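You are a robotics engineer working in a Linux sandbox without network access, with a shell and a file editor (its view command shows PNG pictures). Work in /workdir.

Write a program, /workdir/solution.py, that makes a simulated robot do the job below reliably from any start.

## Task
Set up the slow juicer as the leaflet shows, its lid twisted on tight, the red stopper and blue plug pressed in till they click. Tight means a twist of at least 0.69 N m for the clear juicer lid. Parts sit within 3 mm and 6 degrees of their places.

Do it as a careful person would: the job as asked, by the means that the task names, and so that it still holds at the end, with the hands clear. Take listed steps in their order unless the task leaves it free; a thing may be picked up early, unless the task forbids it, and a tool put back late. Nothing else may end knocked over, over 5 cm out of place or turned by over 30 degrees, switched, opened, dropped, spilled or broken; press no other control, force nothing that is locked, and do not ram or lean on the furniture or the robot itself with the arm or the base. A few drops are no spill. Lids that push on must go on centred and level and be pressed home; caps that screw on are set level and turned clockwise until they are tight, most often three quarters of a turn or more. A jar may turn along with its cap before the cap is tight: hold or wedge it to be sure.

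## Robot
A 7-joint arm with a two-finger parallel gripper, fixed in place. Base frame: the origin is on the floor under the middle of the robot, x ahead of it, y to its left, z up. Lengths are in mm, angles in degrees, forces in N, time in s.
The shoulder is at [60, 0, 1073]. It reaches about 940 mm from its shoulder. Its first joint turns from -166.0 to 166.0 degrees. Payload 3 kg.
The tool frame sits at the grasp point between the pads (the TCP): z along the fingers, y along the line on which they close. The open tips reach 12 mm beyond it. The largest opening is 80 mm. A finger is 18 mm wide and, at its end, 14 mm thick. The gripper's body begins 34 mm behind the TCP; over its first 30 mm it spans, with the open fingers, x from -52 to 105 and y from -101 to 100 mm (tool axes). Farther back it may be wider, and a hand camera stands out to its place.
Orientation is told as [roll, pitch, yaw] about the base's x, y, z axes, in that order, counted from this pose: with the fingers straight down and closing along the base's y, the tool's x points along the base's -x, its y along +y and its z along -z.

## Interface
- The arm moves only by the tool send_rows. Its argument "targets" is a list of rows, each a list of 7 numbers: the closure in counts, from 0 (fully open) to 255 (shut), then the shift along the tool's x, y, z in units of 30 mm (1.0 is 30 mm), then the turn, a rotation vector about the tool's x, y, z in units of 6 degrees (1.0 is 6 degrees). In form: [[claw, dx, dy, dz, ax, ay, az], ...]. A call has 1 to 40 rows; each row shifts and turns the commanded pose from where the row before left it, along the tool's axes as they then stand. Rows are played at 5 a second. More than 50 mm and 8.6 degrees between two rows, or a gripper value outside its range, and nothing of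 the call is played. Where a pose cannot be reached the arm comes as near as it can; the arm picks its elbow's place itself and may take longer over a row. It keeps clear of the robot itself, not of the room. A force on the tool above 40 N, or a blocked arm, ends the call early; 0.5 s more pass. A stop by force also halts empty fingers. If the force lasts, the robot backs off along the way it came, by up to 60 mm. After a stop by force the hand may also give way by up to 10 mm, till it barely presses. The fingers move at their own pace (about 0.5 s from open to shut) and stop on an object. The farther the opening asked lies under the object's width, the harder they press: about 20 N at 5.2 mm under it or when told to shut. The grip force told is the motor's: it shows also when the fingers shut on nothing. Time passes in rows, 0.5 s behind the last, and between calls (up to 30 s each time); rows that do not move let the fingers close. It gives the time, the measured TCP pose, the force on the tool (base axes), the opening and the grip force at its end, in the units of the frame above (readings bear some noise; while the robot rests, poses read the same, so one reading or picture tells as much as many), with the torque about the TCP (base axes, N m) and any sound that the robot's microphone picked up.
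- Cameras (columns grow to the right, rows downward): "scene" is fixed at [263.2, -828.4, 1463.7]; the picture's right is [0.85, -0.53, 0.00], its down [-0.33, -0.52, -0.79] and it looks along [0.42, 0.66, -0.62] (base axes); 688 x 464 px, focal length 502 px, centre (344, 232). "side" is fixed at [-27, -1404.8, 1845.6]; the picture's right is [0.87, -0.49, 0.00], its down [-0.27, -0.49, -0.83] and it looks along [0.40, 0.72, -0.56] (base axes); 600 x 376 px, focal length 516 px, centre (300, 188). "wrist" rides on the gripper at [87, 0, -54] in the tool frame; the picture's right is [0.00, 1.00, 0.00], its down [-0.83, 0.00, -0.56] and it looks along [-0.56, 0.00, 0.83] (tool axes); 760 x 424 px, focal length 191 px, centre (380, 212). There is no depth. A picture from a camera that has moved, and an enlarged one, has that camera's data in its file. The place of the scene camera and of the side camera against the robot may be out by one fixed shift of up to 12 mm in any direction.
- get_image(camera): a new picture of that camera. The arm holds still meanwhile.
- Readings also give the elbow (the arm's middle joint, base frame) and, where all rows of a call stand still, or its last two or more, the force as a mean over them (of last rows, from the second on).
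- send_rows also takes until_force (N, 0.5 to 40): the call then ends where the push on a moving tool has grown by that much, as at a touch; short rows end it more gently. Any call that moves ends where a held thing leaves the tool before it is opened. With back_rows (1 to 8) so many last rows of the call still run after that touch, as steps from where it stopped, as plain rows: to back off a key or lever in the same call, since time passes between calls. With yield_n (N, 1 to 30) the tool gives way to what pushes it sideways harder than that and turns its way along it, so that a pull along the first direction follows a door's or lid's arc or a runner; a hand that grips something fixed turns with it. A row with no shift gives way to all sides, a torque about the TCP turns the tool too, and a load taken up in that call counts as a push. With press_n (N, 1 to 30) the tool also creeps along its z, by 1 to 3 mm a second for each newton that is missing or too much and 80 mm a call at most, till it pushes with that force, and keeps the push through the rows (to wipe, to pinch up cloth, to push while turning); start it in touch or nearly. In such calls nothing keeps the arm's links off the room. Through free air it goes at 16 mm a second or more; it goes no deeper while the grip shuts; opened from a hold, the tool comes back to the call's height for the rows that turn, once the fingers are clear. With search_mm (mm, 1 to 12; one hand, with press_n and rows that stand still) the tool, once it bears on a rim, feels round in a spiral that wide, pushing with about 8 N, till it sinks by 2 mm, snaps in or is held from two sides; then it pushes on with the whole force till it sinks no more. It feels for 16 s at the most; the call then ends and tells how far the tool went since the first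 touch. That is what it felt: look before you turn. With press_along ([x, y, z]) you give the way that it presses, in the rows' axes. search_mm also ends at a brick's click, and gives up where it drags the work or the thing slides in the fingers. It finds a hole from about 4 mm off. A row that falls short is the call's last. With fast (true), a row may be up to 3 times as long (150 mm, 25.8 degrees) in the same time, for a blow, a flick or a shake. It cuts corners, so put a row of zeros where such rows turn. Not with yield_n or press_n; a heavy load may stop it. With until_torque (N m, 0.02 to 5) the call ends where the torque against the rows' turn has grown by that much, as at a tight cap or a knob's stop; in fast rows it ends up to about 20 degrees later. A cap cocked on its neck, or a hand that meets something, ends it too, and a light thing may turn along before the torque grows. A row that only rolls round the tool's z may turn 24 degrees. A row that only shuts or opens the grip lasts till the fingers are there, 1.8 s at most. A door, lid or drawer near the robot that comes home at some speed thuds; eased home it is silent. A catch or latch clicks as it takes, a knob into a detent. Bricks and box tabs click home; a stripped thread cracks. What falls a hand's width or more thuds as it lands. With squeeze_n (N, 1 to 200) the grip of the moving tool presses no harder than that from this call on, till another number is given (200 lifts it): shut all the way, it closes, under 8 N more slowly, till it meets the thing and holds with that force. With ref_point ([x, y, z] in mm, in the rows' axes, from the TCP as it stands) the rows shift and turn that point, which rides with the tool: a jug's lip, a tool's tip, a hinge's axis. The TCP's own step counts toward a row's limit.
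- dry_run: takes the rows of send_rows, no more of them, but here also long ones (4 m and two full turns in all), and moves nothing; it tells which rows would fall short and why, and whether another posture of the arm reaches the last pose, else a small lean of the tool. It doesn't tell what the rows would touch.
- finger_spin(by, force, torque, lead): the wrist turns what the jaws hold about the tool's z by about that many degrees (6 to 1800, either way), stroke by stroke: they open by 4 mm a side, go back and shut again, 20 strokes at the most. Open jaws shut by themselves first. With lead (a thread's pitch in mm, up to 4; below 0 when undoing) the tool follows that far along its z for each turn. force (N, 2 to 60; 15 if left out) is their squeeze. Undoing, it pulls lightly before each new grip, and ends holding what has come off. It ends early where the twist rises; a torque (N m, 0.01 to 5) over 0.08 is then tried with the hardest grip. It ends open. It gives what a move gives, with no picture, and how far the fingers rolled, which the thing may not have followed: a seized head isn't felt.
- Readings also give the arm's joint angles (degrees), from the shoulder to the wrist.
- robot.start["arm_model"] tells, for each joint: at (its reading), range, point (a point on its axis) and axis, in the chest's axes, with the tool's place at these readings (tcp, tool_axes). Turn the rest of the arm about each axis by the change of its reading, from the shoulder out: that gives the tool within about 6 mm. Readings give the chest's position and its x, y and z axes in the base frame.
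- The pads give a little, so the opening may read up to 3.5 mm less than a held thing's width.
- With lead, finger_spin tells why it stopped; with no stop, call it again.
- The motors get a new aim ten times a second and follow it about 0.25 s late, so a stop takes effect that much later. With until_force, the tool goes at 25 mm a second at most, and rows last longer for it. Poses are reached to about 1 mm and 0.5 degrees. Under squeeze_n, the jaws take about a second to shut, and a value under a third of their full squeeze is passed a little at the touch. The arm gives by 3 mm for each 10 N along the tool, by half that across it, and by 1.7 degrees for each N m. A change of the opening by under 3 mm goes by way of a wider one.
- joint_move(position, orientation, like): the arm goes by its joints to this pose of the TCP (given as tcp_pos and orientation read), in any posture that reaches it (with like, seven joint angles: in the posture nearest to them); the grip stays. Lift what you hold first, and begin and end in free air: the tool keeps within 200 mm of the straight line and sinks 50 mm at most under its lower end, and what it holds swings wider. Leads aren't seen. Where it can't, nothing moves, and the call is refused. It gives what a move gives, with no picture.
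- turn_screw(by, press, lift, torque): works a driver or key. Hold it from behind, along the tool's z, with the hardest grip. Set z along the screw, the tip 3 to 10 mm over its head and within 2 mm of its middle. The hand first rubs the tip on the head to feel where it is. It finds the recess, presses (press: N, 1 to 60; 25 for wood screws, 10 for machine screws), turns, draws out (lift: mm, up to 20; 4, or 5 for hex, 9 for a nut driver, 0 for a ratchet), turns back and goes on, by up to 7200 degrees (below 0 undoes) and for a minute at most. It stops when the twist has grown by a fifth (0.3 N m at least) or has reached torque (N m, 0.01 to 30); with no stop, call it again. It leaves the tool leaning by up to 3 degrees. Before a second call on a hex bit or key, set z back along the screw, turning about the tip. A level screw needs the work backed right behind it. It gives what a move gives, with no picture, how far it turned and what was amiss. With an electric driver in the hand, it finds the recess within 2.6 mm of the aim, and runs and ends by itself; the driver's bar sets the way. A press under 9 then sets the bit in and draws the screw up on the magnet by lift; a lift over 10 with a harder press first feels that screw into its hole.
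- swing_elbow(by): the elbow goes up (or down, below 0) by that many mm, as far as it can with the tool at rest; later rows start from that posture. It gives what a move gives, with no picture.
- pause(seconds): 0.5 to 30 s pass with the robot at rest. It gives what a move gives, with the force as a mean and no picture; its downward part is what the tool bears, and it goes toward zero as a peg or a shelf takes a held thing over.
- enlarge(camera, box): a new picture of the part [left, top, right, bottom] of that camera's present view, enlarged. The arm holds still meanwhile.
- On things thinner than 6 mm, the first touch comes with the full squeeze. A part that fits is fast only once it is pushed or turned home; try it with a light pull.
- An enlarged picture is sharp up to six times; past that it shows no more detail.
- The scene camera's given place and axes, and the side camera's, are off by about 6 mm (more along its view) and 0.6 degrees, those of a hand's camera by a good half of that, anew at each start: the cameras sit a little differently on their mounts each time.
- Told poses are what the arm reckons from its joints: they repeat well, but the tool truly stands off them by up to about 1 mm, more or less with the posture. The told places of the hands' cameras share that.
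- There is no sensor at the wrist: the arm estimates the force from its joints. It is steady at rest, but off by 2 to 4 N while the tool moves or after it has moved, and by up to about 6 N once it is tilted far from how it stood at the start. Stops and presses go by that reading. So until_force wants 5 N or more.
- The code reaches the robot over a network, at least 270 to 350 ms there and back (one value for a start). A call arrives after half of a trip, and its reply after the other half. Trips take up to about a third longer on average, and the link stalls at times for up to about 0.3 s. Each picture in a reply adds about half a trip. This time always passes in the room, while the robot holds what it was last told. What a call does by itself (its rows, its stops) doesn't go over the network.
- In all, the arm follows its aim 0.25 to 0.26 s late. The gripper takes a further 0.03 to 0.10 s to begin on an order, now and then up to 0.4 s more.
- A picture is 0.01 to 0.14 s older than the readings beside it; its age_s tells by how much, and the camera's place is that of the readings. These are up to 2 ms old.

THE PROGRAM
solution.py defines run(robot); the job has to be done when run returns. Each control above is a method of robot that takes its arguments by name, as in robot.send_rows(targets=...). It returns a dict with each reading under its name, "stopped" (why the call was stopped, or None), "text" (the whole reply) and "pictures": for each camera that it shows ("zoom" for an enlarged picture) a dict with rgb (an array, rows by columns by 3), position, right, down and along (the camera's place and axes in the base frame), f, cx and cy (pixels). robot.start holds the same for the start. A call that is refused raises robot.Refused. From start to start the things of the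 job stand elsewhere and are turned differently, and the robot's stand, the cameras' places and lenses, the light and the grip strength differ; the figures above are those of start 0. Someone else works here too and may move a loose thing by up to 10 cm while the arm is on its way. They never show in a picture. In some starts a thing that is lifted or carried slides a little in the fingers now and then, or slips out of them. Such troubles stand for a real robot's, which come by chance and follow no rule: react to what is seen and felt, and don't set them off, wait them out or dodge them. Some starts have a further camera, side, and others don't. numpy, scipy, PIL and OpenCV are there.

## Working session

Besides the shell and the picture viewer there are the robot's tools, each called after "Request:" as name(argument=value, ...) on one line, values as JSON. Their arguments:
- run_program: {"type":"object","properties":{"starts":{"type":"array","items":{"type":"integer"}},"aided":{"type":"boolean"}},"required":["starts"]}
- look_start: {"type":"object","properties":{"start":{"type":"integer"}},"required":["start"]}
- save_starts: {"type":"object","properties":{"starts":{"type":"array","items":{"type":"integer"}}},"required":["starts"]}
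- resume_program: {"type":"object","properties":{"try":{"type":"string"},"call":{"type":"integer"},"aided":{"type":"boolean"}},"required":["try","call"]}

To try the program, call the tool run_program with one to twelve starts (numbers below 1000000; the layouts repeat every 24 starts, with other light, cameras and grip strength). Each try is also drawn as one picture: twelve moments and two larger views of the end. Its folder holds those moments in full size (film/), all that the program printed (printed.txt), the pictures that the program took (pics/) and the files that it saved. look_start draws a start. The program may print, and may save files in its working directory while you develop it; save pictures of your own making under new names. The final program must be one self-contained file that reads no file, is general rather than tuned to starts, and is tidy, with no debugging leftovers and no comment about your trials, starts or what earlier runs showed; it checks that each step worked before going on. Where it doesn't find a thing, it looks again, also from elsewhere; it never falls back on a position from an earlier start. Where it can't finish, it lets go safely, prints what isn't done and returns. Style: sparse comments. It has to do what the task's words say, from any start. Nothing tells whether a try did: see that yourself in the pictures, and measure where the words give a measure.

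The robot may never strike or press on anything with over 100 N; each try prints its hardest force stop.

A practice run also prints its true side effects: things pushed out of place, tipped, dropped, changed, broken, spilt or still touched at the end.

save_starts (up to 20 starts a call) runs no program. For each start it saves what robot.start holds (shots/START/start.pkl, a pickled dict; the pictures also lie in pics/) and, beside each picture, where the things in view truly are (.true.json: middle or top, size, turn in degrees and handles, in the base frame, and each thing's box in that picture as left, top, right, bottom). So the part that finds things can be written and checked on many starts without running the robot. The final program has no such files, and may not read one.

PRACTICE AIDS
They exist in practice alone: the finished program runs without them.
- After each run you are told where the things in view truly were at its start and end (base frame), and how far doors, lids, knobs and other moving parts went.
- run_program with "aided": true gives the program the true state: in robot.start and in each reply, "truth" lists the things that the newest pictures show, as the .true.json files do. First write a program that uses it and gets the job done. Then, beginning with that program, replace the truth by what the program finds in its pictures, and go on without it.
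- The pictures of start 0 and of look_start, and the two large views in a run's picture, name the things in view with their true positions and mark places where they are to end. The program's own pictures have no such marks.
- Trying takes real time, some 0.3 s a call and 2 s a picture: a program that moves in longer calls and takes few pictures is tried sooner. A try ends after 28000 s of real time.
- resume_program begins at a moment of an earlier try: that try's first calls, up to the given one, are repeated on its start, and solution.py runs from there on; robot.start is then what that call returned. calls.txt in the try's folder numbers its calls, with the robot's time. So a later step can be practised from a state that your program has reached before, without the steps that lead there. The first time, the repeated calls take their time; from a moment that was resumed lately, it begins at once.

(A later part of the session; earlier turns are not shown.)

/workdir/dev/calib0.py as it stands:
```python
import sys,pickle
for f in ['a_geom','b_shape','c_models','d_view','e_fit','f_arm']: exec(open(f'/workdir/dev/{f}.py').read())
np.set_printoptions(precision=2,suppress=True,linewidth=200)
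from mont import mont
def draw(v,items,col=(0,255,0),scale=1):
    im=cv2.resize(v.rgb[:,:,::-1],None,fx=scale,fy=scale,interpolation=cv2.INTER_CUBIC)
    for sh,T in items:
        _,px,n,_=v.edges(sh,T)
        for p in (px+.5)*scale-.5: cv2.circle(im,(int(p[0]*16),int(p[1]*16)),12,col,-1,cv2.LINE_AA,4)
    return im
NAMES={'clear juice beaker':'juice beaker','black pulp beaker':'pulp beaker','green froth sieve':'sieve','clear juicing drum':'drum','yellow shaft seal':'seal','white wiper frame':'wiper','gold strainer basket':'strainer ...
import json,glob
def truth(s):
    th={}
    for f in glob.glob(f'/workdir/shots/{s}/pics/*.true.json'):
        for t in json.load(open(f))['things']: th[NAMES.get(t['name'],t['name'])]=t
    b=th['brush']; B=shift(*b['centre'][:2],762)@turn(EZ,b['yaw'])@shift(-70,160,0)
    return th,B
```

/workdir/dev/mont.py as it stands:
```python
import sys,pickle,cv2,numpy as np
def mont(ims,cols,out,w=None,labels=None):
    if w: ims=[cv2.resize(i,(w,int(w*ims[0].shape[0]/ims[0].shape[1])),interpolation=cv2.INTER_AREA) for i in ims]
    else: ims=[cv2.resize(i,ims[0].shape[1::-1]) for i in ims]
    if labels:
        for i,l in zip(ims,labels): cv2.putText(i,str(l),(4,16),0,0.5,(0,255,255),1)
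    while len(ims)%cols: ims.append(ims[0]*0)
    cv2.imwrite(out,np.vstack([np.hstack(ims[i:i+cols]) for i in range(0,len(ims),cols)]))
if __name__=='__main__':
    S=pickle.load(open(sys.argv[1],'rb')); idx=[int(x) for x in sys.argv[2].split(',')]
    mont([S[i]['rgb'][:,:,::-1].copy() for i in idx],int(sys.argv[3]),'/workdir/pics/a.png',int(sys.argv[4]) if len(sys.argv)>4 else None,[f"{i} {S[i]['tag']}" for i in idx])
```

```bash
cd /workdir/dev; cat g_plan.py
```

```text
# ---------------------------------------------------------------- grips and clearance

class Part:
    """How a part is held and where it goes.

    It is gripped at a radius where it is width wide; each grip is a height on the part and how far that point lies
    ahead of the TCP. It may slide by play mm before it leaves the fingers. It sits at seat in the frame of its host
    and first meets that entry mm higher. Its fits score about usual. A tight part is let go proud mm over its seat
    and then pressed home.
    """

    def __init__(self, radius, width, grips, host, seat, entry, usual, proud=0, clicks=False, play=15):
        self.radius, self.width, self.grips, self.usual, self.play = radius, width, grips, usual, play
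        self.host, self.seat, self.entry, self.proud, self.clicks = host, shift(*seat), entry, proud, clicks


PARTS = {
    "juice beaker": Part(0, 57, ((47, 2), (47, 7)), "base", (-101, 0, 8), 4, 0.45),
    "pulp beaker": Part(0, 57, ((47, 2), (47, 7)), "base", (101, 0, 8), 4, 0.6),
    "sieve": Part(0, 59, ((24, 5), (24, 7.5), (24, 10)), "juice beaker", (0, 0, 40), 18, 0.65),
    "drum": Part(53, 4, ((44, 2), (50, 6.5)), "base", (0, 0, 80), 36, 0.47),
    "stopper": Part(0, 18, ((18, 5), (18, 7), (18, 9.5), (21, 7), (12, 8)), "drum", (-88, 0, 34), 8, 0.6, 4, True),
    "plug": Part(0, 24, ((18, 5), (18, 7), (18, 9.5), (21, 7), (12, 8)), "drum", (86, 0, 34), 8, 0.6, 4, True),
    "seal": Part(0, 34, ((10, 4), (10, 6), (10, 8), (10, 10)), "base", (0, 0, 86), 50, 0.6, 12),
    "wiper": Part(47.2, 5.3, ((59, 4.5), (59, 7.5)), "drum", (0, 0, 6), 50, 0.6),
    "strainer": Part(41.8, 3.8, ((71, 6.5), (71, 9)), "drum", (0, 0, 6), 64, 0.58),
    "auger": Part(0, 24, ((77, 2), (77, 7)), "base", (0, 0, 98), 64, 0.48),
    "lid": Part(0, 48, ((82, 2), (82, 7)), "drum", (0, 0, 48.3), 48, 0.4),
    "hopper": Part(43.9, 4, ((37, 6.5), (37, 9), (39, 9)), "lid", (0, 0, 82), 14, 0.52),
    "pusher": Part(0, 26, ((68, 2), (68, 7)), "hopper", (0, 0, -20), 62, 0.55),
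    "brush": Part(0, 12, ((66, 2), (66, 6), (66, 9), (61, 11.2), (59, 13.2)), "base", (68, -54, 8), 26, 0.45, play=42),
}
SPINS = np.array([turn(EZ, a) for a in range(0, 360, 10)])
LEANS = (0, 10, 20, 32, 45, 60, 80, 100, 125, 150, 180)
ODD_LEANS = (5, 15, 26, 38, 52, 66, 72, 85, 90, 95, 104, 108, 112, 116, 120, 133, 141, 160, 170)


def hand_boxes(opening, shut=80):
    """Corners of the hand's boxes on its +y side: the finger on its way to shut, then body, camera and wrist."""
    y, inner = opening / 2, min(opening, shut) / 2
    return np.array([[(-9, inner, -7), (9, y + 14, 12)], [(-10, inner, -21), (10, y + 20, -7)],
                     [(-11, inner, -34), (11, y + 26, -21)], [(-24, 0, -60), (24, 101, -34)],
                     [(-32, 0, -145), (32, 103, -60)], [(73, 0, -85), (110, 17, -36)], [(0, 0, -100), (90, 14, -56)],
                     [(-54, 0, -100), (0, 19, -41)], [(-48, 0, -290), (48, 48, -130)]], float)


def hand_shape(opening):
    return Shape(*(Block(None, low * [1, side, 1], high * [1, side, 1])
                   for low, high in hand_boxes(opening)[:4] for side in (-1, 1)), step=30)


def box_corners(box, poses):
    corners = np.array([(x, side * y, z) for x in box[:, 0] for y in box[:, 1] for z in box[:, 2] for side in (-1, 1)])
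    return corners @ poses[:, :3, :3].transpose(0, 2, 1) + poses[:, None, :3, 3]


def near(points, spots, reach):
    low, high = spots.reshape(-1, 3).min(0) - reach, spots.reshape(-1, 3).max(0) + reach
    return points[((points > low) & (points < high)).all(1)]


def box_gaps(boxes, poses, points, reach=26):
    """For each pose and box, the distance to the nearest point, up to reach; the boxes are mirrored in y."""
    gaps, back = np.full((len(poses), len(boxes)), float(reach)), inv(poses).astype(np.float32)
    for k, box in enumerate(boxes.astype(np.float32)):
        close = near(points, box_corners(box, poses), reach).astype(np.float32)
        if len(close):
            local = back[:, :3, :3] @ close.T + back[:, :3, 3:]
            local[:, 1] = np.abs(local[:, 1])
            local -= np.clip(local, box[0, :, None], box[1, :, None])
            gaps[:, k] = np.minimum(np.sqrt(np.einsum("nip,nip->np", local, local).min(1)), reach)
    return gaps


class Room:
    """The free space round the things on the bench, the named part left out."""

    def __init__(self, bench, name=None):
        self.bench = bench
        things = bench.things([name]) + [(LEAFLET, bench.leaflet)]
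        points = np.vstack([apply(pose, shape.cloud) for shape, pose in things])
        cells = np.round(points / 3.5).astype(int) @ [1, 10 ** 3, 10 ** 6]
        self.points = points[np.unique(cells, return_index=True)[1]]

    def headroom(self, points):
        """Distance of points from the board, the table, and the leaflet with its stand."""
        x, y, z = np.moveaxis(self.bench.local(points), -1, 0)
        board = np.max([np.abs(x) - 420, np.abs(y + 60) - 170, z], axis=0)
        u, v, w = np.moveaxis(apply(inv(self.bench.leaflet), points), -1, 0)
        leaflet = np.max([np.abs(u) - 210, 0.5 * w - 0.866 * v, w - 260], axis=0) - 6
        return np.min([board, z + BOARD - TABLE, leaflet], axis=0)

    def gaps(self, tools, opening, shut=80):
        """Clearance of each of the hand's boxes, and of the arm behind it, for each tool pose."""
        boxes = hand_boxes(opening, shut)
        corners = np.stack([box_corners(box, tools) for box in boxes], 1)
        hand = np.minimum(box_gaps(boxes, tools, self.points), self.headroom(corners).min(2))
        wrist, elbow = posture(tools)[4:]
        links = wrist[:, None] + np.array([0, 0.2, 0.4, 0.6])[:, None] * (elbow - wrist)[:, None]
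        arm, points = self.headroom(links).min(1), near(self.points, links, 110)[::4]
        if len(points):
            arm = np.minimum(arm, norm(links[:, :, None] - points).min((1, 2)))
        return np.c_[hand, arm - 70]

    def spins(self, shape, goal, final):
        """The spins in which a part may stand at a goal: those of its symmetry, or all that leave it free."""
        if final or not shape.marks:
            return range(0, len(SPINS), shape.period // 10 or 1)
        close = near(self.points, goal[:3, 3], shape.size + 50)
        return [k for k, spin in enumerate(SPINS) if (shape.distance(apply(inv(goal @ spin), close)) > 12).all()]

    def cost(self, tools, width, opening, offsets):
        """The cost of working at each tool pose, passing through the offsets (base axes) from it."""
        path = np.repeat(tools[:, None], offsets.shape[1], 1)
        path[..., :3, 3] += offsets
        effort = strain(path).max(1)
        lean = np.degrees(np.arccos(np.clip(-tools[:, 2, 2], -1, 1)))
        cost = np.where((effort < 1) & (lean < 84), 3 * effort ** 2 + 6 * effort ** 6 + (lean / 45) ** 2, np.inf)
        alive = np.flatnonzero(cost < np.inf)
        if len(alive):
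            gaps = self.gaps(path[alive].reshape(-1, 4, 4), opening, width)
            gaps = gaps.reshape(len(alive), offsets.shape[1], -1).min(1)
            crowding = 2 * np.exp(-gaps / [2, 3, 3, 6, 8, 8, 8, 6, 10, 15]).sum(1) + 6 * np.exp(-gaps[:, 3:] / 2).sum(1)
            cost[alive] += np.where((gaps > [0.6, 1, 1, 1, 1, 1.5, 1.5, 1, 3, 5]).all(1), crowding, np.inf)
        return cost


def ways_in(tools):
    """Offsets that the hand passes when it comes along its fingers and leaves upward."""
    return np.stack([-back * tools[:, :3, 2] + up * EZ for back, up in ((0, 0), (22, 0), (45, 0), (0, 35), (45, 60))], 1)


class Hold:
    """A tool pose in a part's frame, the part's width between the fingers, and how poor a grip that is."""

    def __init__(self, pose, width, cost=0.0):
        self.pose, self.width, self.cost = pose, width, cost


@functools.cache
def holds(name):
    """The ways to hold a part, best first; leans between the usual ones are a last resort."""
    part, shape, found = PARTS[name], SHAPES[name], []
    for flip in (0, 180) if part.radius else (0,):
        for lean in sorted({wrap(side * a) for a in (*LEANS, *ODD_LEANS) for side in (1, -1)}, key=abs):
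            for height, depth in part.grips:
                pose = shift(0, part.radius, height) @ DOWN @ turn(EZ, flip) @ turn(EY, lean) @ shift(z=-depth)
                gaps = box_gaps(hand_boxes(part.width + 8), pose[None], shape.cloud)[0]
                end_on = name == "brush" and angle(apply(pose, MOUNT[:3, 3]) - height * EZ, EZ) < 30
                if gaps[0] > 0.4 and gaps[1:3].min() > 1 and gaps[3:].min() > 4:
                    cost = min(abs(lean) / 25, 3) + 0.3 * (depth - part.grips[0][1]) + 4 * end_on
                    found.append(Hold(pose, part.width, cost + 10 * (abs(lean) in ODD_LEANS)))
    for side, depth in ((90, 5), (-90, 5), (90, 8), (-90, 8)) if part.clicks else ():
        found.append(Hold(shift(*shape.middle) @ turn(EX, side) @ shift(z=-depth), shape.height, 4 + 0.3 * depth))
    return sorted(found, key=lambda hold: hold.cost)


class Move:
    """A part, a hold on it, the opening to come with, and the pose in which it is to be let go."""

    def __init__(self, cost=np.inf, name=None, hold=None, opening=80, goal=None, final=False):
        self.cost, self.name, self.hold, self.opening, self.goal, self.final = cost, name, hold, opening, goal, final

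    def plus(self, cost):
        return Move(self.cost + cost, self.name, self.hold, self.opening, self.goal, self.final)


def cheapest(*moves):
    return min(moves, key=lambda move: move.cost)


def seat_of(bench, name):
    part = PARTS[name]
    return (bench.base if part.host == "base" else bench.parts[part.host]) @ part.seat


def drop_costs(room, name, hold, goal, final):
    """The cost of letting a part go at the goal, for each spin of the hold about the part's axis."""
    part = PARTS[name]
    drops = moved(goal, (max(part.proud - 4, 0) if final else 3 * (goal[2, 2] < 0.5)) * EZ) @ SPINS @ hold.pose
    if final and part.clicks and apply(hold.pose, [(-9, 0, 12), (9, 0, 12)])[:, 2].min() < 8:
        return np.full(len(SPINS), np.inf)
    rise = np.tile([0, 0, part.entry + part.play if final else 15], (len(drops), 1, 1))
    return room.cost(drops, hold.width, hold.width + 8, np.concatenate([ways_in(drops), rise], 1))


def plan_move(bench, name, goals=None):
    """The best single move of a part to its seat, or else to one of the goals."""
    room, final, best = Room(bench, name), goals is None, Move()
    shape = SHAPES[name]
    goals = [(goal, room.spins(shape, goal, final)) for goal in ([seat_of(bench, name)] if final else goals)]
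    for hold in holds(name):
        if hold.cost > best.cost:
            break
        picks, openings = bench.parts[name] @ SPINS @ hold.pose, (min(hold.width + 18, 80), hold.width + 8)
        taking = hold.cost + np.array([room.cost(picks, hold.width, opening, ways_in(picks)) + 1.5 * k
                                       for k, opening in enumerate(openings)])
        if shape.marks:
            taking[:, box_gaps(hand_boxes(openings[0]), SPINS @ hold.pose, shape.marks.cloud).min(1) < 0.4] = np.inf
        taking += 4 * sum(np.einsum("nij,ij->n", picks[:, :3, :3], failed[:3, :3]) > 2.85
                          for failed in bench.failed.get(name, ())) ** 2
        for goal, spins in goals:
            if taking.min() >= best.cost:
                break
            leaving = drop_costs(room, name, hold, goal, final)
            for k in spins:
                total = taking + np.roll(leaving, -k)
                wide, spin = np.unravel_index(total.argmin(), total.shape)
                best = cheapest(best, Move(total[wide, spin], name, Hold(SPINS[spin] @ hold.pose, hold.width),
                                           openings[wide], goal @ SPINS[k], final))
    return best


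def plan_drop(bench, name, hold, goals=None):
    """The best way to let go of a part that is in the hand: at its seat, or else at one of the goals."""
    room, final, best = Room(bench, name), goals is None, Move()
    for goal in [seat_of(bench, name)] if final else goals:
        costs = drop_costs(room, name, hold, goal, final)
        for k in room.spins(SHAPES[name], goal, final):
            best = cheapest(best, Move(costs[k], name, hold, 80, goal @ SPINS[k], final))
    return best


def open_spots(bench, name):
    """Two roomy, level places where a part can be stood; the brush, which cannot stand, lies there."""
    radius = SHAPES[name].size if name == "brush" else SHAPES[name].core.radius
    spots = apply(bench.base, [(x, y, 0) for x in range(-500, 501, 20) for y in range(-220, 201, 20)])
    rim = spots[:, None] + ring(radius + 12, 12)
    level, reach = bench.ground(rim), norm((spots - SHOULDER)[:, :2])
    room = Room(bench, name)
    space = np.array([norm(room.points[::3, :2] - spot[:2]).min() for spot in spots]) - radius
    worth = np.minimum(space, 110) - 0.03 * norm(spots - bench.parts[name][:3, 3])
    worth -= 0.4 * np.maximum(np.abs(reach - 570) - 110, 0)
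    worth -= 1000 * ((np.ptp(level, axis=1) > 0) | (room.headroom(spots + 40 * EZ) < 30)) + 500 * (space < 20)
    first = worth.argmax()
    second = np.where(norm(spots - spots[first]) > 120, worth, -np.inf).argmax()
    chosen = (first, second) if worth[second] > -300 else (first,)
    poses = [frame(bench.base[:3, :3], (*spots[k, :2], level[k, 0])) for k in chosen]
    return laid_down(name, poses, (-100, -130, -70)) if name == "brush" else poses


def laid_down(name, spots, ways=(-80, 0, 80), raised=0):
    """Poses of a part on its side at the spots, its top turned from outward and its foot raised by so many degrees."""
    shape, poses = SHAPES[name], []
    for spot in spots:
        for way in ways:
            pose = turn(EZ, heading(spot[:3, 3] - SHOULDER) + way) @ turn(EY, shape.lying + raised)
            pose = pose @ shift(*-shape.middle)
            poses.append(moved(pose, spot[:3, 3] - apply(pose, shape.hull)[:, 2].min() * EZ))
    return poses


def plan_laying(bench, name, spots, due):
    """The best move that lays a part on its side; one that is due is laid so that it can be seated from there."""
    on_head = bench.parts[name][2, 2] < -0.7
    goals = laid_down(name, spots, raised=25 * on_head)
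    best = Move()
    if due:
        after = [plan_move(bench.changed({name: flat}), name).cost for flat in laid_down(name, spots)]
        best = plan_move(bench, name, [goal for goal, cost in zip(goals, after) if cost <= min(after) + 5])
    if not best.name:
        best = plan_move(bench, name, goals).plus(10 * due)
    if not best.name and on_head:
        best = plan_move(bench, name, laid_down(name, spots, (0,), 90)).plus(20)
    return best


def plan_aside(bench, name, movable, depth=2):
    """The first move toward standing a part in the open, if need be after turning it or clearing its neighbours."""
    spots, upright = open_spots(bench, name), bench.parts[name][2, 2]
    best = plan_move(bench, name, spots).plus(12 * (name == "brush")) if upright > -0.7 else Move()
    if best.cost > 22 and upright < 0.5 and name != "brush":
        best = cheapest(best, plan_laying(bench, name, spots, depth == 2 and name == movable[0]).plus(12))
    for other in movable if depth and best.cost > 8 else ():
        apart = norm((bench.parts[other] - bench.parts[name])[:2, 3]) - SHAPES[other].core.radius
        if other != name and apart < 115 and SHAPES[other].height > 35:
            rest = [n for n in movable if n != other]
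            after = plan_aside(bench.changed({other: None}), name, rest, depth - 1).cost + 3
            move = plan_aside(bench, other, [n for n in rest if n != name], 0) if after < best.cost else Move()
            if move.name and norm((move.goal - bench.parts[other])[:2, 3]) > 50:
                best = cheapest(best, move.plus(after))
    return best


def plan_next(bench, name, loose):
    """The next move toward seating a part."""
    movable = [n for n in loose if n in bench.parts]
    if name in ("juice beaker", "pulp beaker", "drum"):
        future = bench.changed({name: seat_of(bench, name)})
        for later in movable:
            if later not in (name, "brush") and norm((bench.parts[later] - future.parts[name])[:2, 3]) < 170:
                then = plan_aside(future, later, [n for n in movable if n != name]).cost
                if then > 8:
                    now = plan_aside(bench, later, movable)
                    if now.cost + 3 < then or 20 < now.cost < np.inf:
                        return now
    best = plan_move(bench, name)
    if best.cost < 7:
        return best
    ideal = plan_move(bench.changed({name: open_spots(bench, name)[0]}), name).cost
    if best.cost > ideal + 5:
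        best = cheapest(best, plan_aside(bench, name, movable).plus(ideal + 4))
    return best


def within_reach(tool, least_bend=-15):
    """The pose, drawn toward or away from the shoulder until the arm holds it with ease."""
    for _ in range(40):
        stretch, _, bend, _, _, _ = posture(tool)
        if 280 < stretch < 706 and bend > least_bend:
            break
        tool = moved(tool, (-8 if stretch >= 706 else 8) * unit((tool[:3, 3] - SHOULDER) * [1, 1, 0]))
    return tool


def clearances(tools, room, opening, load):
    """The least gap round the hand and its load, a shape and its pose in the hand, for each tool pose."""
    gaps = [room.gaps(tools, opening).min(1)]
    if load:
        hull, carried = load[0].hull, tools @ load[1]
        gaps.append(box_gaps(np.array([[hull.min(0) * [1, 0, 1], hull.max(0)]]), carried, room.points)[:, 0])
        gaps.append([room.headroom(apply(pose, hull)).min() for pose in carried])
    return np.min(gaps, axis=0)


def kept_low(start, crossing, room, opening, load):
    """The crossing, sunk toward the start's height for as long as the way is free, so that a load cannot fall far."""
    rise = crossing[0, 2, 3] - start[2, 3]
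    track = [moved(start, rise * EZ), *between(moved(start, rise * EZ), crossing[0]), *crossing[1:]]
    poses, count = [crossing[0]] * (len(track) - len(crossing)) + list(crossing), len(track)
    for drop in np.linspace(0, rise, int(rise / 25) + 2)[1:]:
        lower = [within_reach(moved(pose, -drop * EZ), min(20, posture(pose)[2] - 2)) for pose in track[:count]]
        count = np.append(clearances(np.array(lower), room, opening, load) > 25, False).argmin()
        if count < 3:
            break
        poses[:count - 2] = lower[:count - 2]
    return poses


def plan_route(start, goal, room, opening, load=None):
    """Poses that rise, cross above everything and sink to the goal."""
    best, level = None, max(start[2, 3], goal[2, 3])
    for height in level + np.arange(0, 300, 25):
        a, b = (within_reach(moved(p, (height - p[2, 3]) * EZ)) if height > p[2, 3] else p for p in (start, goal))
        crossing, least_bend = np.array([a, *between(a, b)]), min(22, posture(a)[2], posture(b)[2]) - 2
        crossing[1:-1] = np.reshape([within_reach(p, least_bend) for p in crossing[1:-1]], (-1, 4, 4))
        gap = clearances(crossing, room, opening, load).min()
        if best is None or gap > best[0] + 3:
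            best = gap, crossing
        if gap > 25:
            break
    path = [start]
    for pose in [*(kept_low(start, best[1], room, opening, load) if load else best[1]), goal]:
        if norm(pose[:3, 3] - path[-1][:3, 3]) > 0.01 or turn_between(pose, path[-1]) > 0.01:
            path += between(path[-1], pose, 45.0, 8.4)
    return path[1:]
```

```bash
cd /workdir/dev; python3 s.py 039_start59 -v 74 130 -r | cut -c1-200 | head -40; ls ../runs/039_start59/ 2>/dev/null | head; cat s.py; cat m.py; cat rl.py; python3 m.py 039_start59 2 5 6 76 7
```

```text
. 74.4 p [596.4, 41.4, 1092.9] F [1.3, 1.5, -0.5] w 80.0 0.0 |
travel err d=[ 2. -0.3 -0.9] tilt=0.2 yaw=-0.1 strain 0.0 elbow [-0.5 -1.2 0.4] [7.6, -2.7, -3.1, 118.5, -0.2, 63.9, 4.4]
MOVE brush False 38.1 80.0 30 t 74.4
. 108.0 p [512.3, -183.0, 911.4] F [-0.9, 2.4, 1.2] w 30.1 0.1 |
travel err d=[-0.6 -0.5 0.3] tilt=0.5 yaw=0.1 strain 0.24 elbow [51.5 52.2 -9.9] [-14.5, 29.6, -32.8, 126.3, 80.3, 101.4, 24.2]
confirm brush [1.3] [0.8] d=[ 0.1 0.5 -0. ] tilt=0.2 yaw=0.0
view v005_brush # 10
. 112.4 p [513.7, -183.5, 837.6] F [-0.7, 1.8, -0.9] w 30.1 0.1 |
confirm brush [1.3 1.6] [0.8 0.8] d=[-0.4 0.1 -0. ] tilt=0.0 yaw=0.0
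view v006_brush # 11
. 114.1 p [518.5, -174.6, 834.7] F [-0.4, 1.4, -2.4] w 30.1 0.0 |
. 116.5 p [535.4, -144.0, 828.8] F [-0.7, 2.6, 0.7] w 30.1 0.1 |
grasp err d=[-0.1 -0.5 0.4] tilt=0.2 yaw=0.0
. 117.7 p [535.6, -144.1, 828.9] F [-1.0, 2.1, 0.9] w 10.8 35.8 | 
. 119.7 p [535.7, -144.1, 890.8] F [-1.6, 1.4, -0.7] w 10.8 35.6 |
. 128.9 p [478.6, 418.8, 813.5] F [-0.6, 2.3, -0.1] w 10.8 35.8 |
. 129.9 p [479.7, 420.2, 779.1] F [-2.4, 1.2, 0.8] w 10.8 35.6 |
travel err d=[-1. -0.1 -0.8] tilt=0.3 yaw=-0.3 strain 0.53 elbow [ 0.5 -0.4 -0.1] [45.2, 34.4, 0.1, 119.6, 22.0, 21.1, -70.9]
tip False 0.14 d=[-0. 0. -4.5] tilt=0.0 yaw=0.0
calls.txt
film
film.png
log.txt
meta.pkl
pics
printed.txt
solution.py
v000_survey.jpg
v001_survey.jpg
import sys,glob,re
def summary(run):
    L=[l.rstrip() for l in open(run+'/log.txt')]
    out=[]; cur=''
    for l in L:
        s=re.sub(r'\s+',' ',l.strip())
        if l.startswith('    . '):
            m=re.search(r'\| (.*)',s); x=m.group(1) if m else ''
            if 'stopped' in x and 'as much as was asked' not in x and 'torque' not in x and 'it sank' not in x or 'heard' in x and 'snap' not in x or 'short' in x: out.append('!'+s.split()[1]+' '+re.sub(r'stops so far.*? N / ','',x)[:90])
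            continue
        if s.startswith('MOVE'):
            m=re.match(r'MOVE (.*) (True|False) (\S+) (\S+)',s); cur=m.group(1)
            out.append(('' if m.group(2)=='True' else '*')+cur[:5])
        elif s.startswith(('TROUBLE','not found','seated again','wiggle')): out.append('['+s[:90]+']')
        elif s.startswith('twist'): out.append('['+s+']')
        elif s.startswith('click'): out.append('['+s[:s.index('[')].strip()+']')
        elif s.startswith('down') and (not s.startswith('down (0, 0)') or abs(float(re.search(r'(\S+) ?\] tilt',s).group(1)))>2.5): out.append('['+s+']')
        elif s.startswith(('tip','beside')): out.append('['+s+']')
        elif 'SLID' in s: out.append('['+s+']')
        elif s.startswith('locate') and cur: out.append('['+s+']')
    g=[float(m.group(1)) for l in L for m in [re.search(r' w \S+ (\S+) \|',l)] if m]
    print(run.split('/')[-1],'grip',max(g),' '.join(out).replace(' d=',' ').replace('tilt=','t').replace('yaw=','y'),'|',open(run+'/printed.txt').read()[-400:].strip())
if '-v' in sys.argv:
    k=sys.argv.index('-v'); run=glob.glob(f'/workdir/runs/{sys.argv[1]}*')[0]; t0,t1=map(float,sys.argv[k+1:k+3]); t=0
    for l in open(run+'/log.txt'):
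        s=re.sub(r'\s+',' ',l.strip())
        if l.startswith('    . '):
            t=float(s.split()[1]); s=re.sub(r' T \[.*?\]','',s).replace('; the commanded pose now lies on the row\'s line, as far along as the tool got','').replace('the force on the tool changed by as much as was asked','force')
            s=re.sub(r'mean force: \[.*?\]','',s)
            if '-r' not in sys.argv: continue
        if t0<=t<=t1 and not s.startswith('check') : print(s[:230])
else:
    for a in sys.argv[1:]:
        for run in sorted(glob.glob(f'/workdir/runs/{a}*')): summary(run)
import sys,glob,cv2
sys.path.insert(0,'/workdir/dev')
from mont import mont
run=glob.glob(f'/workdir/runs/{sys.argv[1]}*')[0]
fs=[]
for a in sys.argv[3:]:
    fs+=sorted(glob.glob(f'{run}/v{int(a):03d}*.jpg' if a.isdigit() else f'{run}/v*{a}*.jpg'))
c=int(sys.argv[2])
mont([cv2.imread(f) for f in fs],c,'/workdir/pics/a.png',min(760,1520//c),[f.split('/')[-1][:-4] for f in fs])
from calib0 import *
exec(open('g_plan.py').read())
def load(run,k):
    run=glob.glob(f'/workdir/runs/{run}*')[0]
    m=pickle.load(open(run+'/meta.pkl','rb'))[k]
    f=sorted(glob.glob(run+'/pics/*zoom*.png'))[k]
    rgb=cv2.imread(f)[:,:,::-1]
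    v=View(dict(rgb=rgb,f=m['f'],cx=m['cx'],cy=m['cy'],right=EX,down=EY,along=EZ,position=EZ),m['tool'],m['mount'])
    v.hand=[(hand_shape(m['width']),m['tool'])]
    return v,m
```

```bash
cd /workdir/dev; cat e_fit.py
```

```text
# ---------------------------------------------------------------- fitting

class Matches:
    """Candidate picture edges for every model edge point, in mm across the edge."""

    def __init__(self, shape, poses, views, reach):
        rows = []
        for number, (pose, view) in enumerate(zip(poses, views)):
            points, pixels, normals, slope = view.edges(shape, pose)
            if len(points) < 8:
                continue
            scale = norm(slope)[:, None]
            strength, offset = view.crossings(pixels, normals, max(3, int(np.ceil(reach * np.median(scale)))))
            best = np.argsort(-strength * np.exp(-(offset / scale / max(reach, 2)) ** 2), axis=1)[:, :4]
            share = 25 / (len(points) + 40) / np.maximum(1 / scale[:, 0], 0.25) ** 2
            rows.append((points, slope / scale, np.take_along_axis(offset, best, 1) / scale,
                         np.take_along_axis(strength, best, 1), 1 / scale[:, 0], share, np.full(len(points), number)))
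        self.found = bool(rows)
        if rows:
            self.points, self.way, self.offset, self.strength, self.pixel, self.share, self.view = map(
                np.concatenate, zip(*rows))

    def jacobian(self, pivot):
        return np.c_[self.way, np.cross(self.points - pivot, self.way)]

    def nearest(self, travel, width):
        """Weight and remaining gap of each point's likeliest edge after it has travelled so far."""
        gap = self.offset - travel[..., None]
        weight = self.strength * np.exp(-0.5 * (gap / np.maximum(width, 0.8 * self.pixel)[:, None]) ** 2)
        best = weight.argmax(-1)[..., None]
        return np.take_along_axis(weight, best, -1)[..., 0], np.take_along_axis(gap, best, -1)[..., 0]

    def solve(self, jacobian, stiffness, rest, reach, tries):
        """Reweighted least squares from several starts, with a spring toward rest."""
        mean_square = jacobian.T @ jacobian / len(jacobian)
        spread = np.linalg.cholesky(np.linalg.inv(mean_square * 25 / reach ** 2 + stiffness))
        x = np.random.default_rng(0).normal(size=(tries, len(rest))) @ spread.T
        x[0] = 0
        for width in reach * np.array([0.45, 0.35, 0.28, 0.22, 0.2]):
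            weight, gap = self.nearest(x @ jacobian.T, width)
            weighted = jacobian.T * (weight * self.share)[:, None]
            force = (weighted @ gap[..., None])[..., 0] + (rest - x) @ stiffness
            x = x + np.linalg.solve(weighted @ jacobian + stiffness, force[..., None])[..., 0]
        gain = self.nearest(x @ jacobian.T, width)[0] @ (self.share * np.maximum(width, self.pixel) ** 2)
        return x[np.argmax(gain - 0.5 * (((x - rest) @ stiffness) * (x - rest)).sum(1))]


def springs(mm, degrees, axes=np.eye(3), lever=(0, 0, 0)):
    """Stiffness of a belief that a pose is right to so many mm and degrees along and about the axes.

    The belief holds at the end of a lever from the shape's middle.
    """
    both = np.kron(np.eye(2), axes)
    both[3:, :3] = np.cross(lever, axes.T).T
    return both @ np.diag(np.r_[np.ones(3) * mm, np.ones(3) * np.radians(degrees)] ** -2.0) @ both.T


RESTING = springs([2, 2, 0.3], [0.6, 0.6, 4])


class Fit:
    """The pose of a shape that best explains some pictures, with a score from 0 to 1 for each picture."""

    def __init__(self, shape, pose, views, reach=4.0, belief=None):
        belief = springs(15, 30) if belief is None else belief
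        guess, slips = pose, np.zeros((len(views), 3))
        self.pose, self.score, self.scores, self.seen = pose, 0.0, np.zeros(len(views)), np.zeros(len(views))
        for round_, width in enumerate((reach, max(reach / 2, 1.5), 1.5)):
            matches = Matches(shape, [moved(pose, s) for s in slips], views, width)
            if not matches.found:
                return
            pivot = apply(pose, shape.middle)
            jacobian = np.hstack([matches.jacobian(pivot)] +
                                 [matches.way * (matches.view == k)[:, None] for k in range(len(views))])
            stiffness = np.diag(np.r_[np.zeros(6), np.repeat([v.error ** -2 for v in views], 3)])
            stiffness[:6, :6] = belief
            if not shape.period:
                stiffness[3:6, 3:6] += 1e6 * np.outer(pose[:3, 2], pose[:3, 2])
            rest = np.r_[apply(guess, shape.middle) - pivot,
                         Rotation.from_matrix(guess[:3, :3] @ pose[:3, :3].T).as_rotvec(), -slips.ravel()]
            x = matches.solve(jacobian, stiffness, rest, width, (12, 6, 1)[round_])
            pose, slips = twisted(pose, x[:6], pivot), slips + x[6:].reshape(-1, 3)
        weight = matches.nearest(jacobian @ x, 0.4)[0]
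        self.pose = pose
        for k, view in enumerate(views):
            mine = weight[matches.view == k]
            if len(mine):
                hue, seen = view.hues(shape, pose, slips[k:k + 1])
                self.scores[k], self.seen[k] = mine.sum() / (len(mine) + 5) * min(1, hue[0] / 0.75), seen[0]
        self.score = float(self.scores @ self.seen / (self.seen.sum() + 0.1))


def sight_base(guess, view):
    """The base's pose as one picture has it."""
    offsets, options = np.vstack([grid(20, 2) + z * EZ for z in (-6, -2, 2, 6)]), []
    for yaw in (-2, 0, 2):
        scores = rough_scores(BASE, guess @ turn(EZ, yaw), offsets, [view], 1.5)
        options += [(scores[k], moved(guess @ turn(EZ, yaw), offsets[k])) for k in np.argsort(-scores)[:3]]
    fits = [Fit(BASE, pose, [view], 4, springs(8, [0.5, 0.5, 3])) for _, pose in sorted(options, key=lambda o: -o[0])[:5]]
    return max(fits, key=lambda f: f.score)


def calibrate(guess, views):
    """The base's pose and the hand camera's true mount, from pictures of the base taken all round."""
    fits = [sight_base(guess, view) for view in views]
    rows = [fit.score ** 2 * np.c_[np.eye(3, 2), -view.tool[:3, :3], apply(fit.pose, 50 * EZ) - (BOARD + 50) * EZ]
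            for fit, view in zip(fits, views)]
    rows = np.vstack(rows + [0.02 * np.eye(3, 6, 2)])
    x = np.linalg.lstsq(rows[:, :5], rows[:, 5], rcond=None)[0]
    base = shift(*x[:2], BOARD) @ turn(EZ, heading(sum(fit.score * fit.pose[:3, 0] for fit in fits)))
    mount, stiffness = moved(MOUNT, x[2:]), np.zeros((12, 12))
    stiffness[:6, :6], stiffness[6:, 6:] = springs([30, 30, 0.01], [0.01, 0.01, 10]), springs(4, 0.4)
    for reach in (3, 3, 2, 1.5, 1.5):
        for view in views:
            view.pose = view.tool @ mount
        matches = Matches(BASE, [base] * len(views), views, reach)
        if not matches.found:
            break
        jacobian = np.c_[matches.jacobian(base[:3, 3]), np.zeros((len(matches.view), 6))]
        for k, view in enumerate(views):
            mine = matches.view == k
            jacobian[mine, 6:] = -matches.jacobian(view.eye)[mine] @ np.kron(np.eye(2), view.tool[:3, :3])
        rest = np.r_[np.zeros(6), MOUNT[:3, 3] - mount[:3, 3],
                     Rotation.from_matrix(MOUNT[:3, :3] @ mount[:3, :3].T).as_rotvec()]
        x = matches.solve(jacobian, stiffness, rest, reach, 12 if reach > 2 else 1)
        base, mount = twisted(base, x[:6], base[:3, 3]), twisted(mount, x[6:], mount[:3, 3])
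    for view in views:
        view.pose = view.tool @ mount
    return base, mount


def rough_scores(shape, pose, offsets, views, tolerance):
    """A quick score of the pose at many offsets; colour first, then edges where the colour agrees."""
    hues, seen = np.transpose([view.hues(shape, pose, offsets, 30) for view in views], (1, 0, 2))
    hue = (hues * seen).sum(0) / (seen.sum(0) + 0.1)
    scores = np.zeros(len(offsets))
    alive = np.flatnonzero(hue > 0.3)
    if len(alive):
        middle = offsets[alive[np.argmin(norm(offsets[alive] - offsets[alive].mean(0)))]]
        for view, weight in zip(views, seen[:, alive]):
            if weight.any():
                scores[alive] += weight * view.outlines(shape, moved(pose, middle), offsets[alive] - middle, tolerance)
    return (scores / (seen.sum(0) + 0.3) + 0.1) * np.minimum(hue / 0.75, 1)


def grid(half, step):
    ticks = np.arange(-half, half + 1e-6, step)
    return np.stack(np.meshgrid(ticks, ticks, [0.0]), -1).reshape(-1, 3)


def best_spin(shape, pose, views):
    """The pose turned about its own axis to where the pictures agree best."""
    options = [pose @ turn(EZ, a) for a in np.arange(0, shape.period, 4)]
    still = np.zeros((1, 3))

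    def worth(option):
        return sum((v.outlines(shape.marks, option, still, 2.0)[0] + 0.3) * v.hues(shape.marks, option, still)[0][0]
                   for v in views)
    return max(options, key=worth) if options else pose


def find_base(views):
    """The base's pose from wide pictures: a big red patch at table height, then its outline."""
    best = None
    for view in views:
        count, _, stats, middles = cv2.connectedComponentsWithStats(np.uint8(view.colour("red") > 0.5))
        for k in 1 + np.argsort(-stats[1:, 4])[:4]:
            ray = view.pose[:3, :3] @ np.r_[(middles[k] - view.centre) / view.f, 1]
            spot = view.eye + ray * (BOARD + 45 - view.eye[2]) / ray[2]
            if ray[2] > 0 or norm(spot - SHOULDER) > 1100:
                continue
            offsets, options = grid(72, 6), []
            for yaw in heading(spot - SHOULDER) - 90 + np.arange(-84, 85, 7):
                pose = shift(*spot[:2], BOARD) @ turn(EZ, yaw)
                scores = rough_scores(BASE, pose, offsets, [view], 4.0)
                options.append((scores.max(), moved(pose, offsets[scores.argmax()])))
            for _, pose in sorted(options, key=lambda o: -o[0])[:3]:
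                fit = Fit(BASE, pose, [view], 7, springs([30, 30, 0.1], [0.1, 0.1, 20]))
                if best is None or fit.score > best.score:
                    best = fit
    return best


def find_leaflet(base, views):
    """The leaflet's pose, somewhere behind the board."""
    offsets, options = grid(140, 7), []
    for yaw in range(-21, 22, 3):
        pose = base @ shift(170, 240, TABLE - BOARD) @ turn(EZ, yaw)
        scores = rough_scores(LEAFLET, pose, offsets, views, 6.0)
        options.append((scores.max(), moved(pose, offsets[scores.argmax()])))
    fits = [Fit(LEAFLET, pose, views, 12, springs([30, 30, 0.1], [0.1, 0.1, 10]))
            for _, pose in sorted(options, key=lambda o: -o[0])[:3]]
    return max(fits, key=lambda f: f.score)


class Bench:
    """The table with the board and the base on it, the parts as last seen, and the grasps that failed on them."""

    def __init__(self, base, leaflet=None, parts=(), failed=()):
        self.base, self.leaflet, self.parts, self.failed = base, leaflet, dict(parts), dict(failed)

    def changed(self, parts):
        """A copy with some parts elsewhere; None takes a part away."""
        parts = {name: pose for name, pose in {**self.parts, **parts}.items() if pose is not None}
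        return Bench(self.base, self.leaflet, parts, self.failed)

    def local(self, points):
        return apply(inv(self.base), points)

    def ground(self, points):
        p = self.local(points)
        return np.where((np.abs(p[..., 0]) < 420) & (np.abs(p[..., 1] + 60) < 170), BOARD, TABLE)

    def things(self, without=()):
        return [(BASE, self.base), (HOLDERS, self.base)] + [
            (SHAPES[name], pose) for name, pose in self.parts.items() if name not in without]

    def screen(self, views, *without, also=()):
        """Tells the views what may hide a thing."""
        for view in views:
            view.screens = [*view.hand, *self.things(without), *also]
            if "base" in without:
                view.screens = [s for s in view.screens if s[0] is not BASE]
        return views

    def stances(self, shape, spot, half, thorough):
        """Ways in which a part may lie near a spot: upright, tipped over an edge of the board, or any way."""
        x, y, _ = self.local(spot)
        near = half + min(shape.radius, 55)
        edges = [a for a, gap in ((0, x - 420), (90, y - 110), (180, x + 420), (270, y + 230)) if abs(gap) < near]
        tips = [(0, 0)] + [(a, t) for a in edges for t in ((11, 24) if shape.size > 30 else (28,))]
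        if thorough:
            tips = [(0, 180)] + [(a, 20) for a in range(0, 360, 45)] + [(a, shape.lying) for a in range(0, 360, 20)]
        return [frame(self.base[:3, :3]) @ turn(EZ, a) @ turn(EY, t) for a, t in tips]

    def search(self, name, views, spots, half, thorough=False):
        """The best fit of a part whose middle is within half (mm) of one of the spots."""
        shape, options = SHAPES[name], []
        core, step = shape.core, min(4.0, shape.size / 5)
        others = self.things([name])
        self.screen(views, name)
        for spot in spots:
            spot = np.r_[spot[:2], BOARD + shape.height / 2]
            facing = [v for v in views if v.inside(v.project(spot + grid(half, half))[0]).mean() > 0.3]
            facing = sorted(facing, key=lambda v: norm(v.eye - spot) / v.f)[:3]
            if not facing or rough_colour(core, spot, half, facing) < 0.25:
                continue
            for stance in self.stances(core, spot, half, thorough):
                pose = moved(stance, spot - apply(stance, shape.middle))
                offsets, cloud = grid(half, step), apply(pose, core.hull)
                feet = cloud[cloud[:, 2] < cloud[:, 2].min() + 25][::2]
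                offsets[:, 2] = (self.ground(feet + offsets[:, None]) - feet[:, 2]).max(1)
                scores = rough_scores(core, pose, offsets, facing, 0.6 * step)
                for k in np.argsort(-scores)[:12]:
                    option = moved(pose, offsets[k])
                    if scores[k] > 0.1 and not overlaps(core, option, others):
                        options.append((scores[k], option, facing))
                        break
        fits = [Fit(core, pose, facing, 1.2 * step + 1)
                for _, pose, facing in sorted(options, key=lambda o: -o[0])[:20 if thorough else 6]]
        fits = [f for f in fits if self.rests(core, f.pose) and not overlaps(core, f.pose, others)]
        if not fits:
            return None
        pose = max(fits, key=lambda f: f.score).pose
        views = [v for v in views if v.inside(v.project(apply(pose, shape.middle))[0], -20)]
        return self.settle(shape, Fit(shape, best_spin(shape, pose, views), views, 3), views)

    def settle(self, shape, fit, views):
        """The fit stood or laid on the board or the table, if it is nearly so and the pictures agree."""
        middle, axis = apply(fit.pose, shape.middle), fit.pose[:3, 2]
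        standing = angle(axis, EZ) < 9
        pose = shift(*middle) @ swing(axis, EZ if standing else axis) @ shift(*-middle) @ fit.pose
        cloud, ray = apply(pose, shape.hull), middle - views[-1].eye
        rise = self.ground(middle) - cloud[:, 2].min()
        lying = axis[2] < 0.5 and not np.ptp(self.ground(cloud))
        if not (standing and abs(rise) < 8 or lying and abs(rise) < 5):
            return fit
        sideways = ray[:2] * np.clip(rise / min(ray[2], -1), -0.05, 0.05)
        rested = Fit(shape, moved(pose, (*sideways, rise)), views, 3, RESTING)
        return rested if rested.score > 0.88 * fit.score else fit

    def rests(self, shape, pose):
        cloud = apply(pose, shape.hull)
        return -7 < (cloud[:, 2] - self.ground(cloud)).min() < 14


def rough_colour(shape, spot, half, views):
    """The most of a shape's main colour that the views show in a patch of its size near a spot."""
    points = spot + grid(half + 12, 4)
    side = int(round(np.sqrt(len(points))))
    best = 0.0
    for view in views:
        rows, columns, inside = view.cells(points)
        patch = (view.colour(shape.main_colour)[rows, columns] * inside).astype(np.float32).reshape(side, side)
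        best = max(best, cv2.blur(patch, (3, 3)).max())
    return best


def overlaps(shape, pose, others):
    middle = apply(pose, shape.middle)
    for other, at in others:
        if other is not HOLDERS and norm(apply(at, other.middle) - middle) < shape.size + other.size:
            points = apply(inv(at) @ pose, shape.hull)
            if (other.distance(points) < -3).mean() > 0.05 or other.distance(apply(inv(at), [middle]))[0] < 0:
                return True
            if other is not BASE and norm((apply(at, other.middle) - middle)[:2]) < 0.7 * other.core.radius:
                return True
    return False
```

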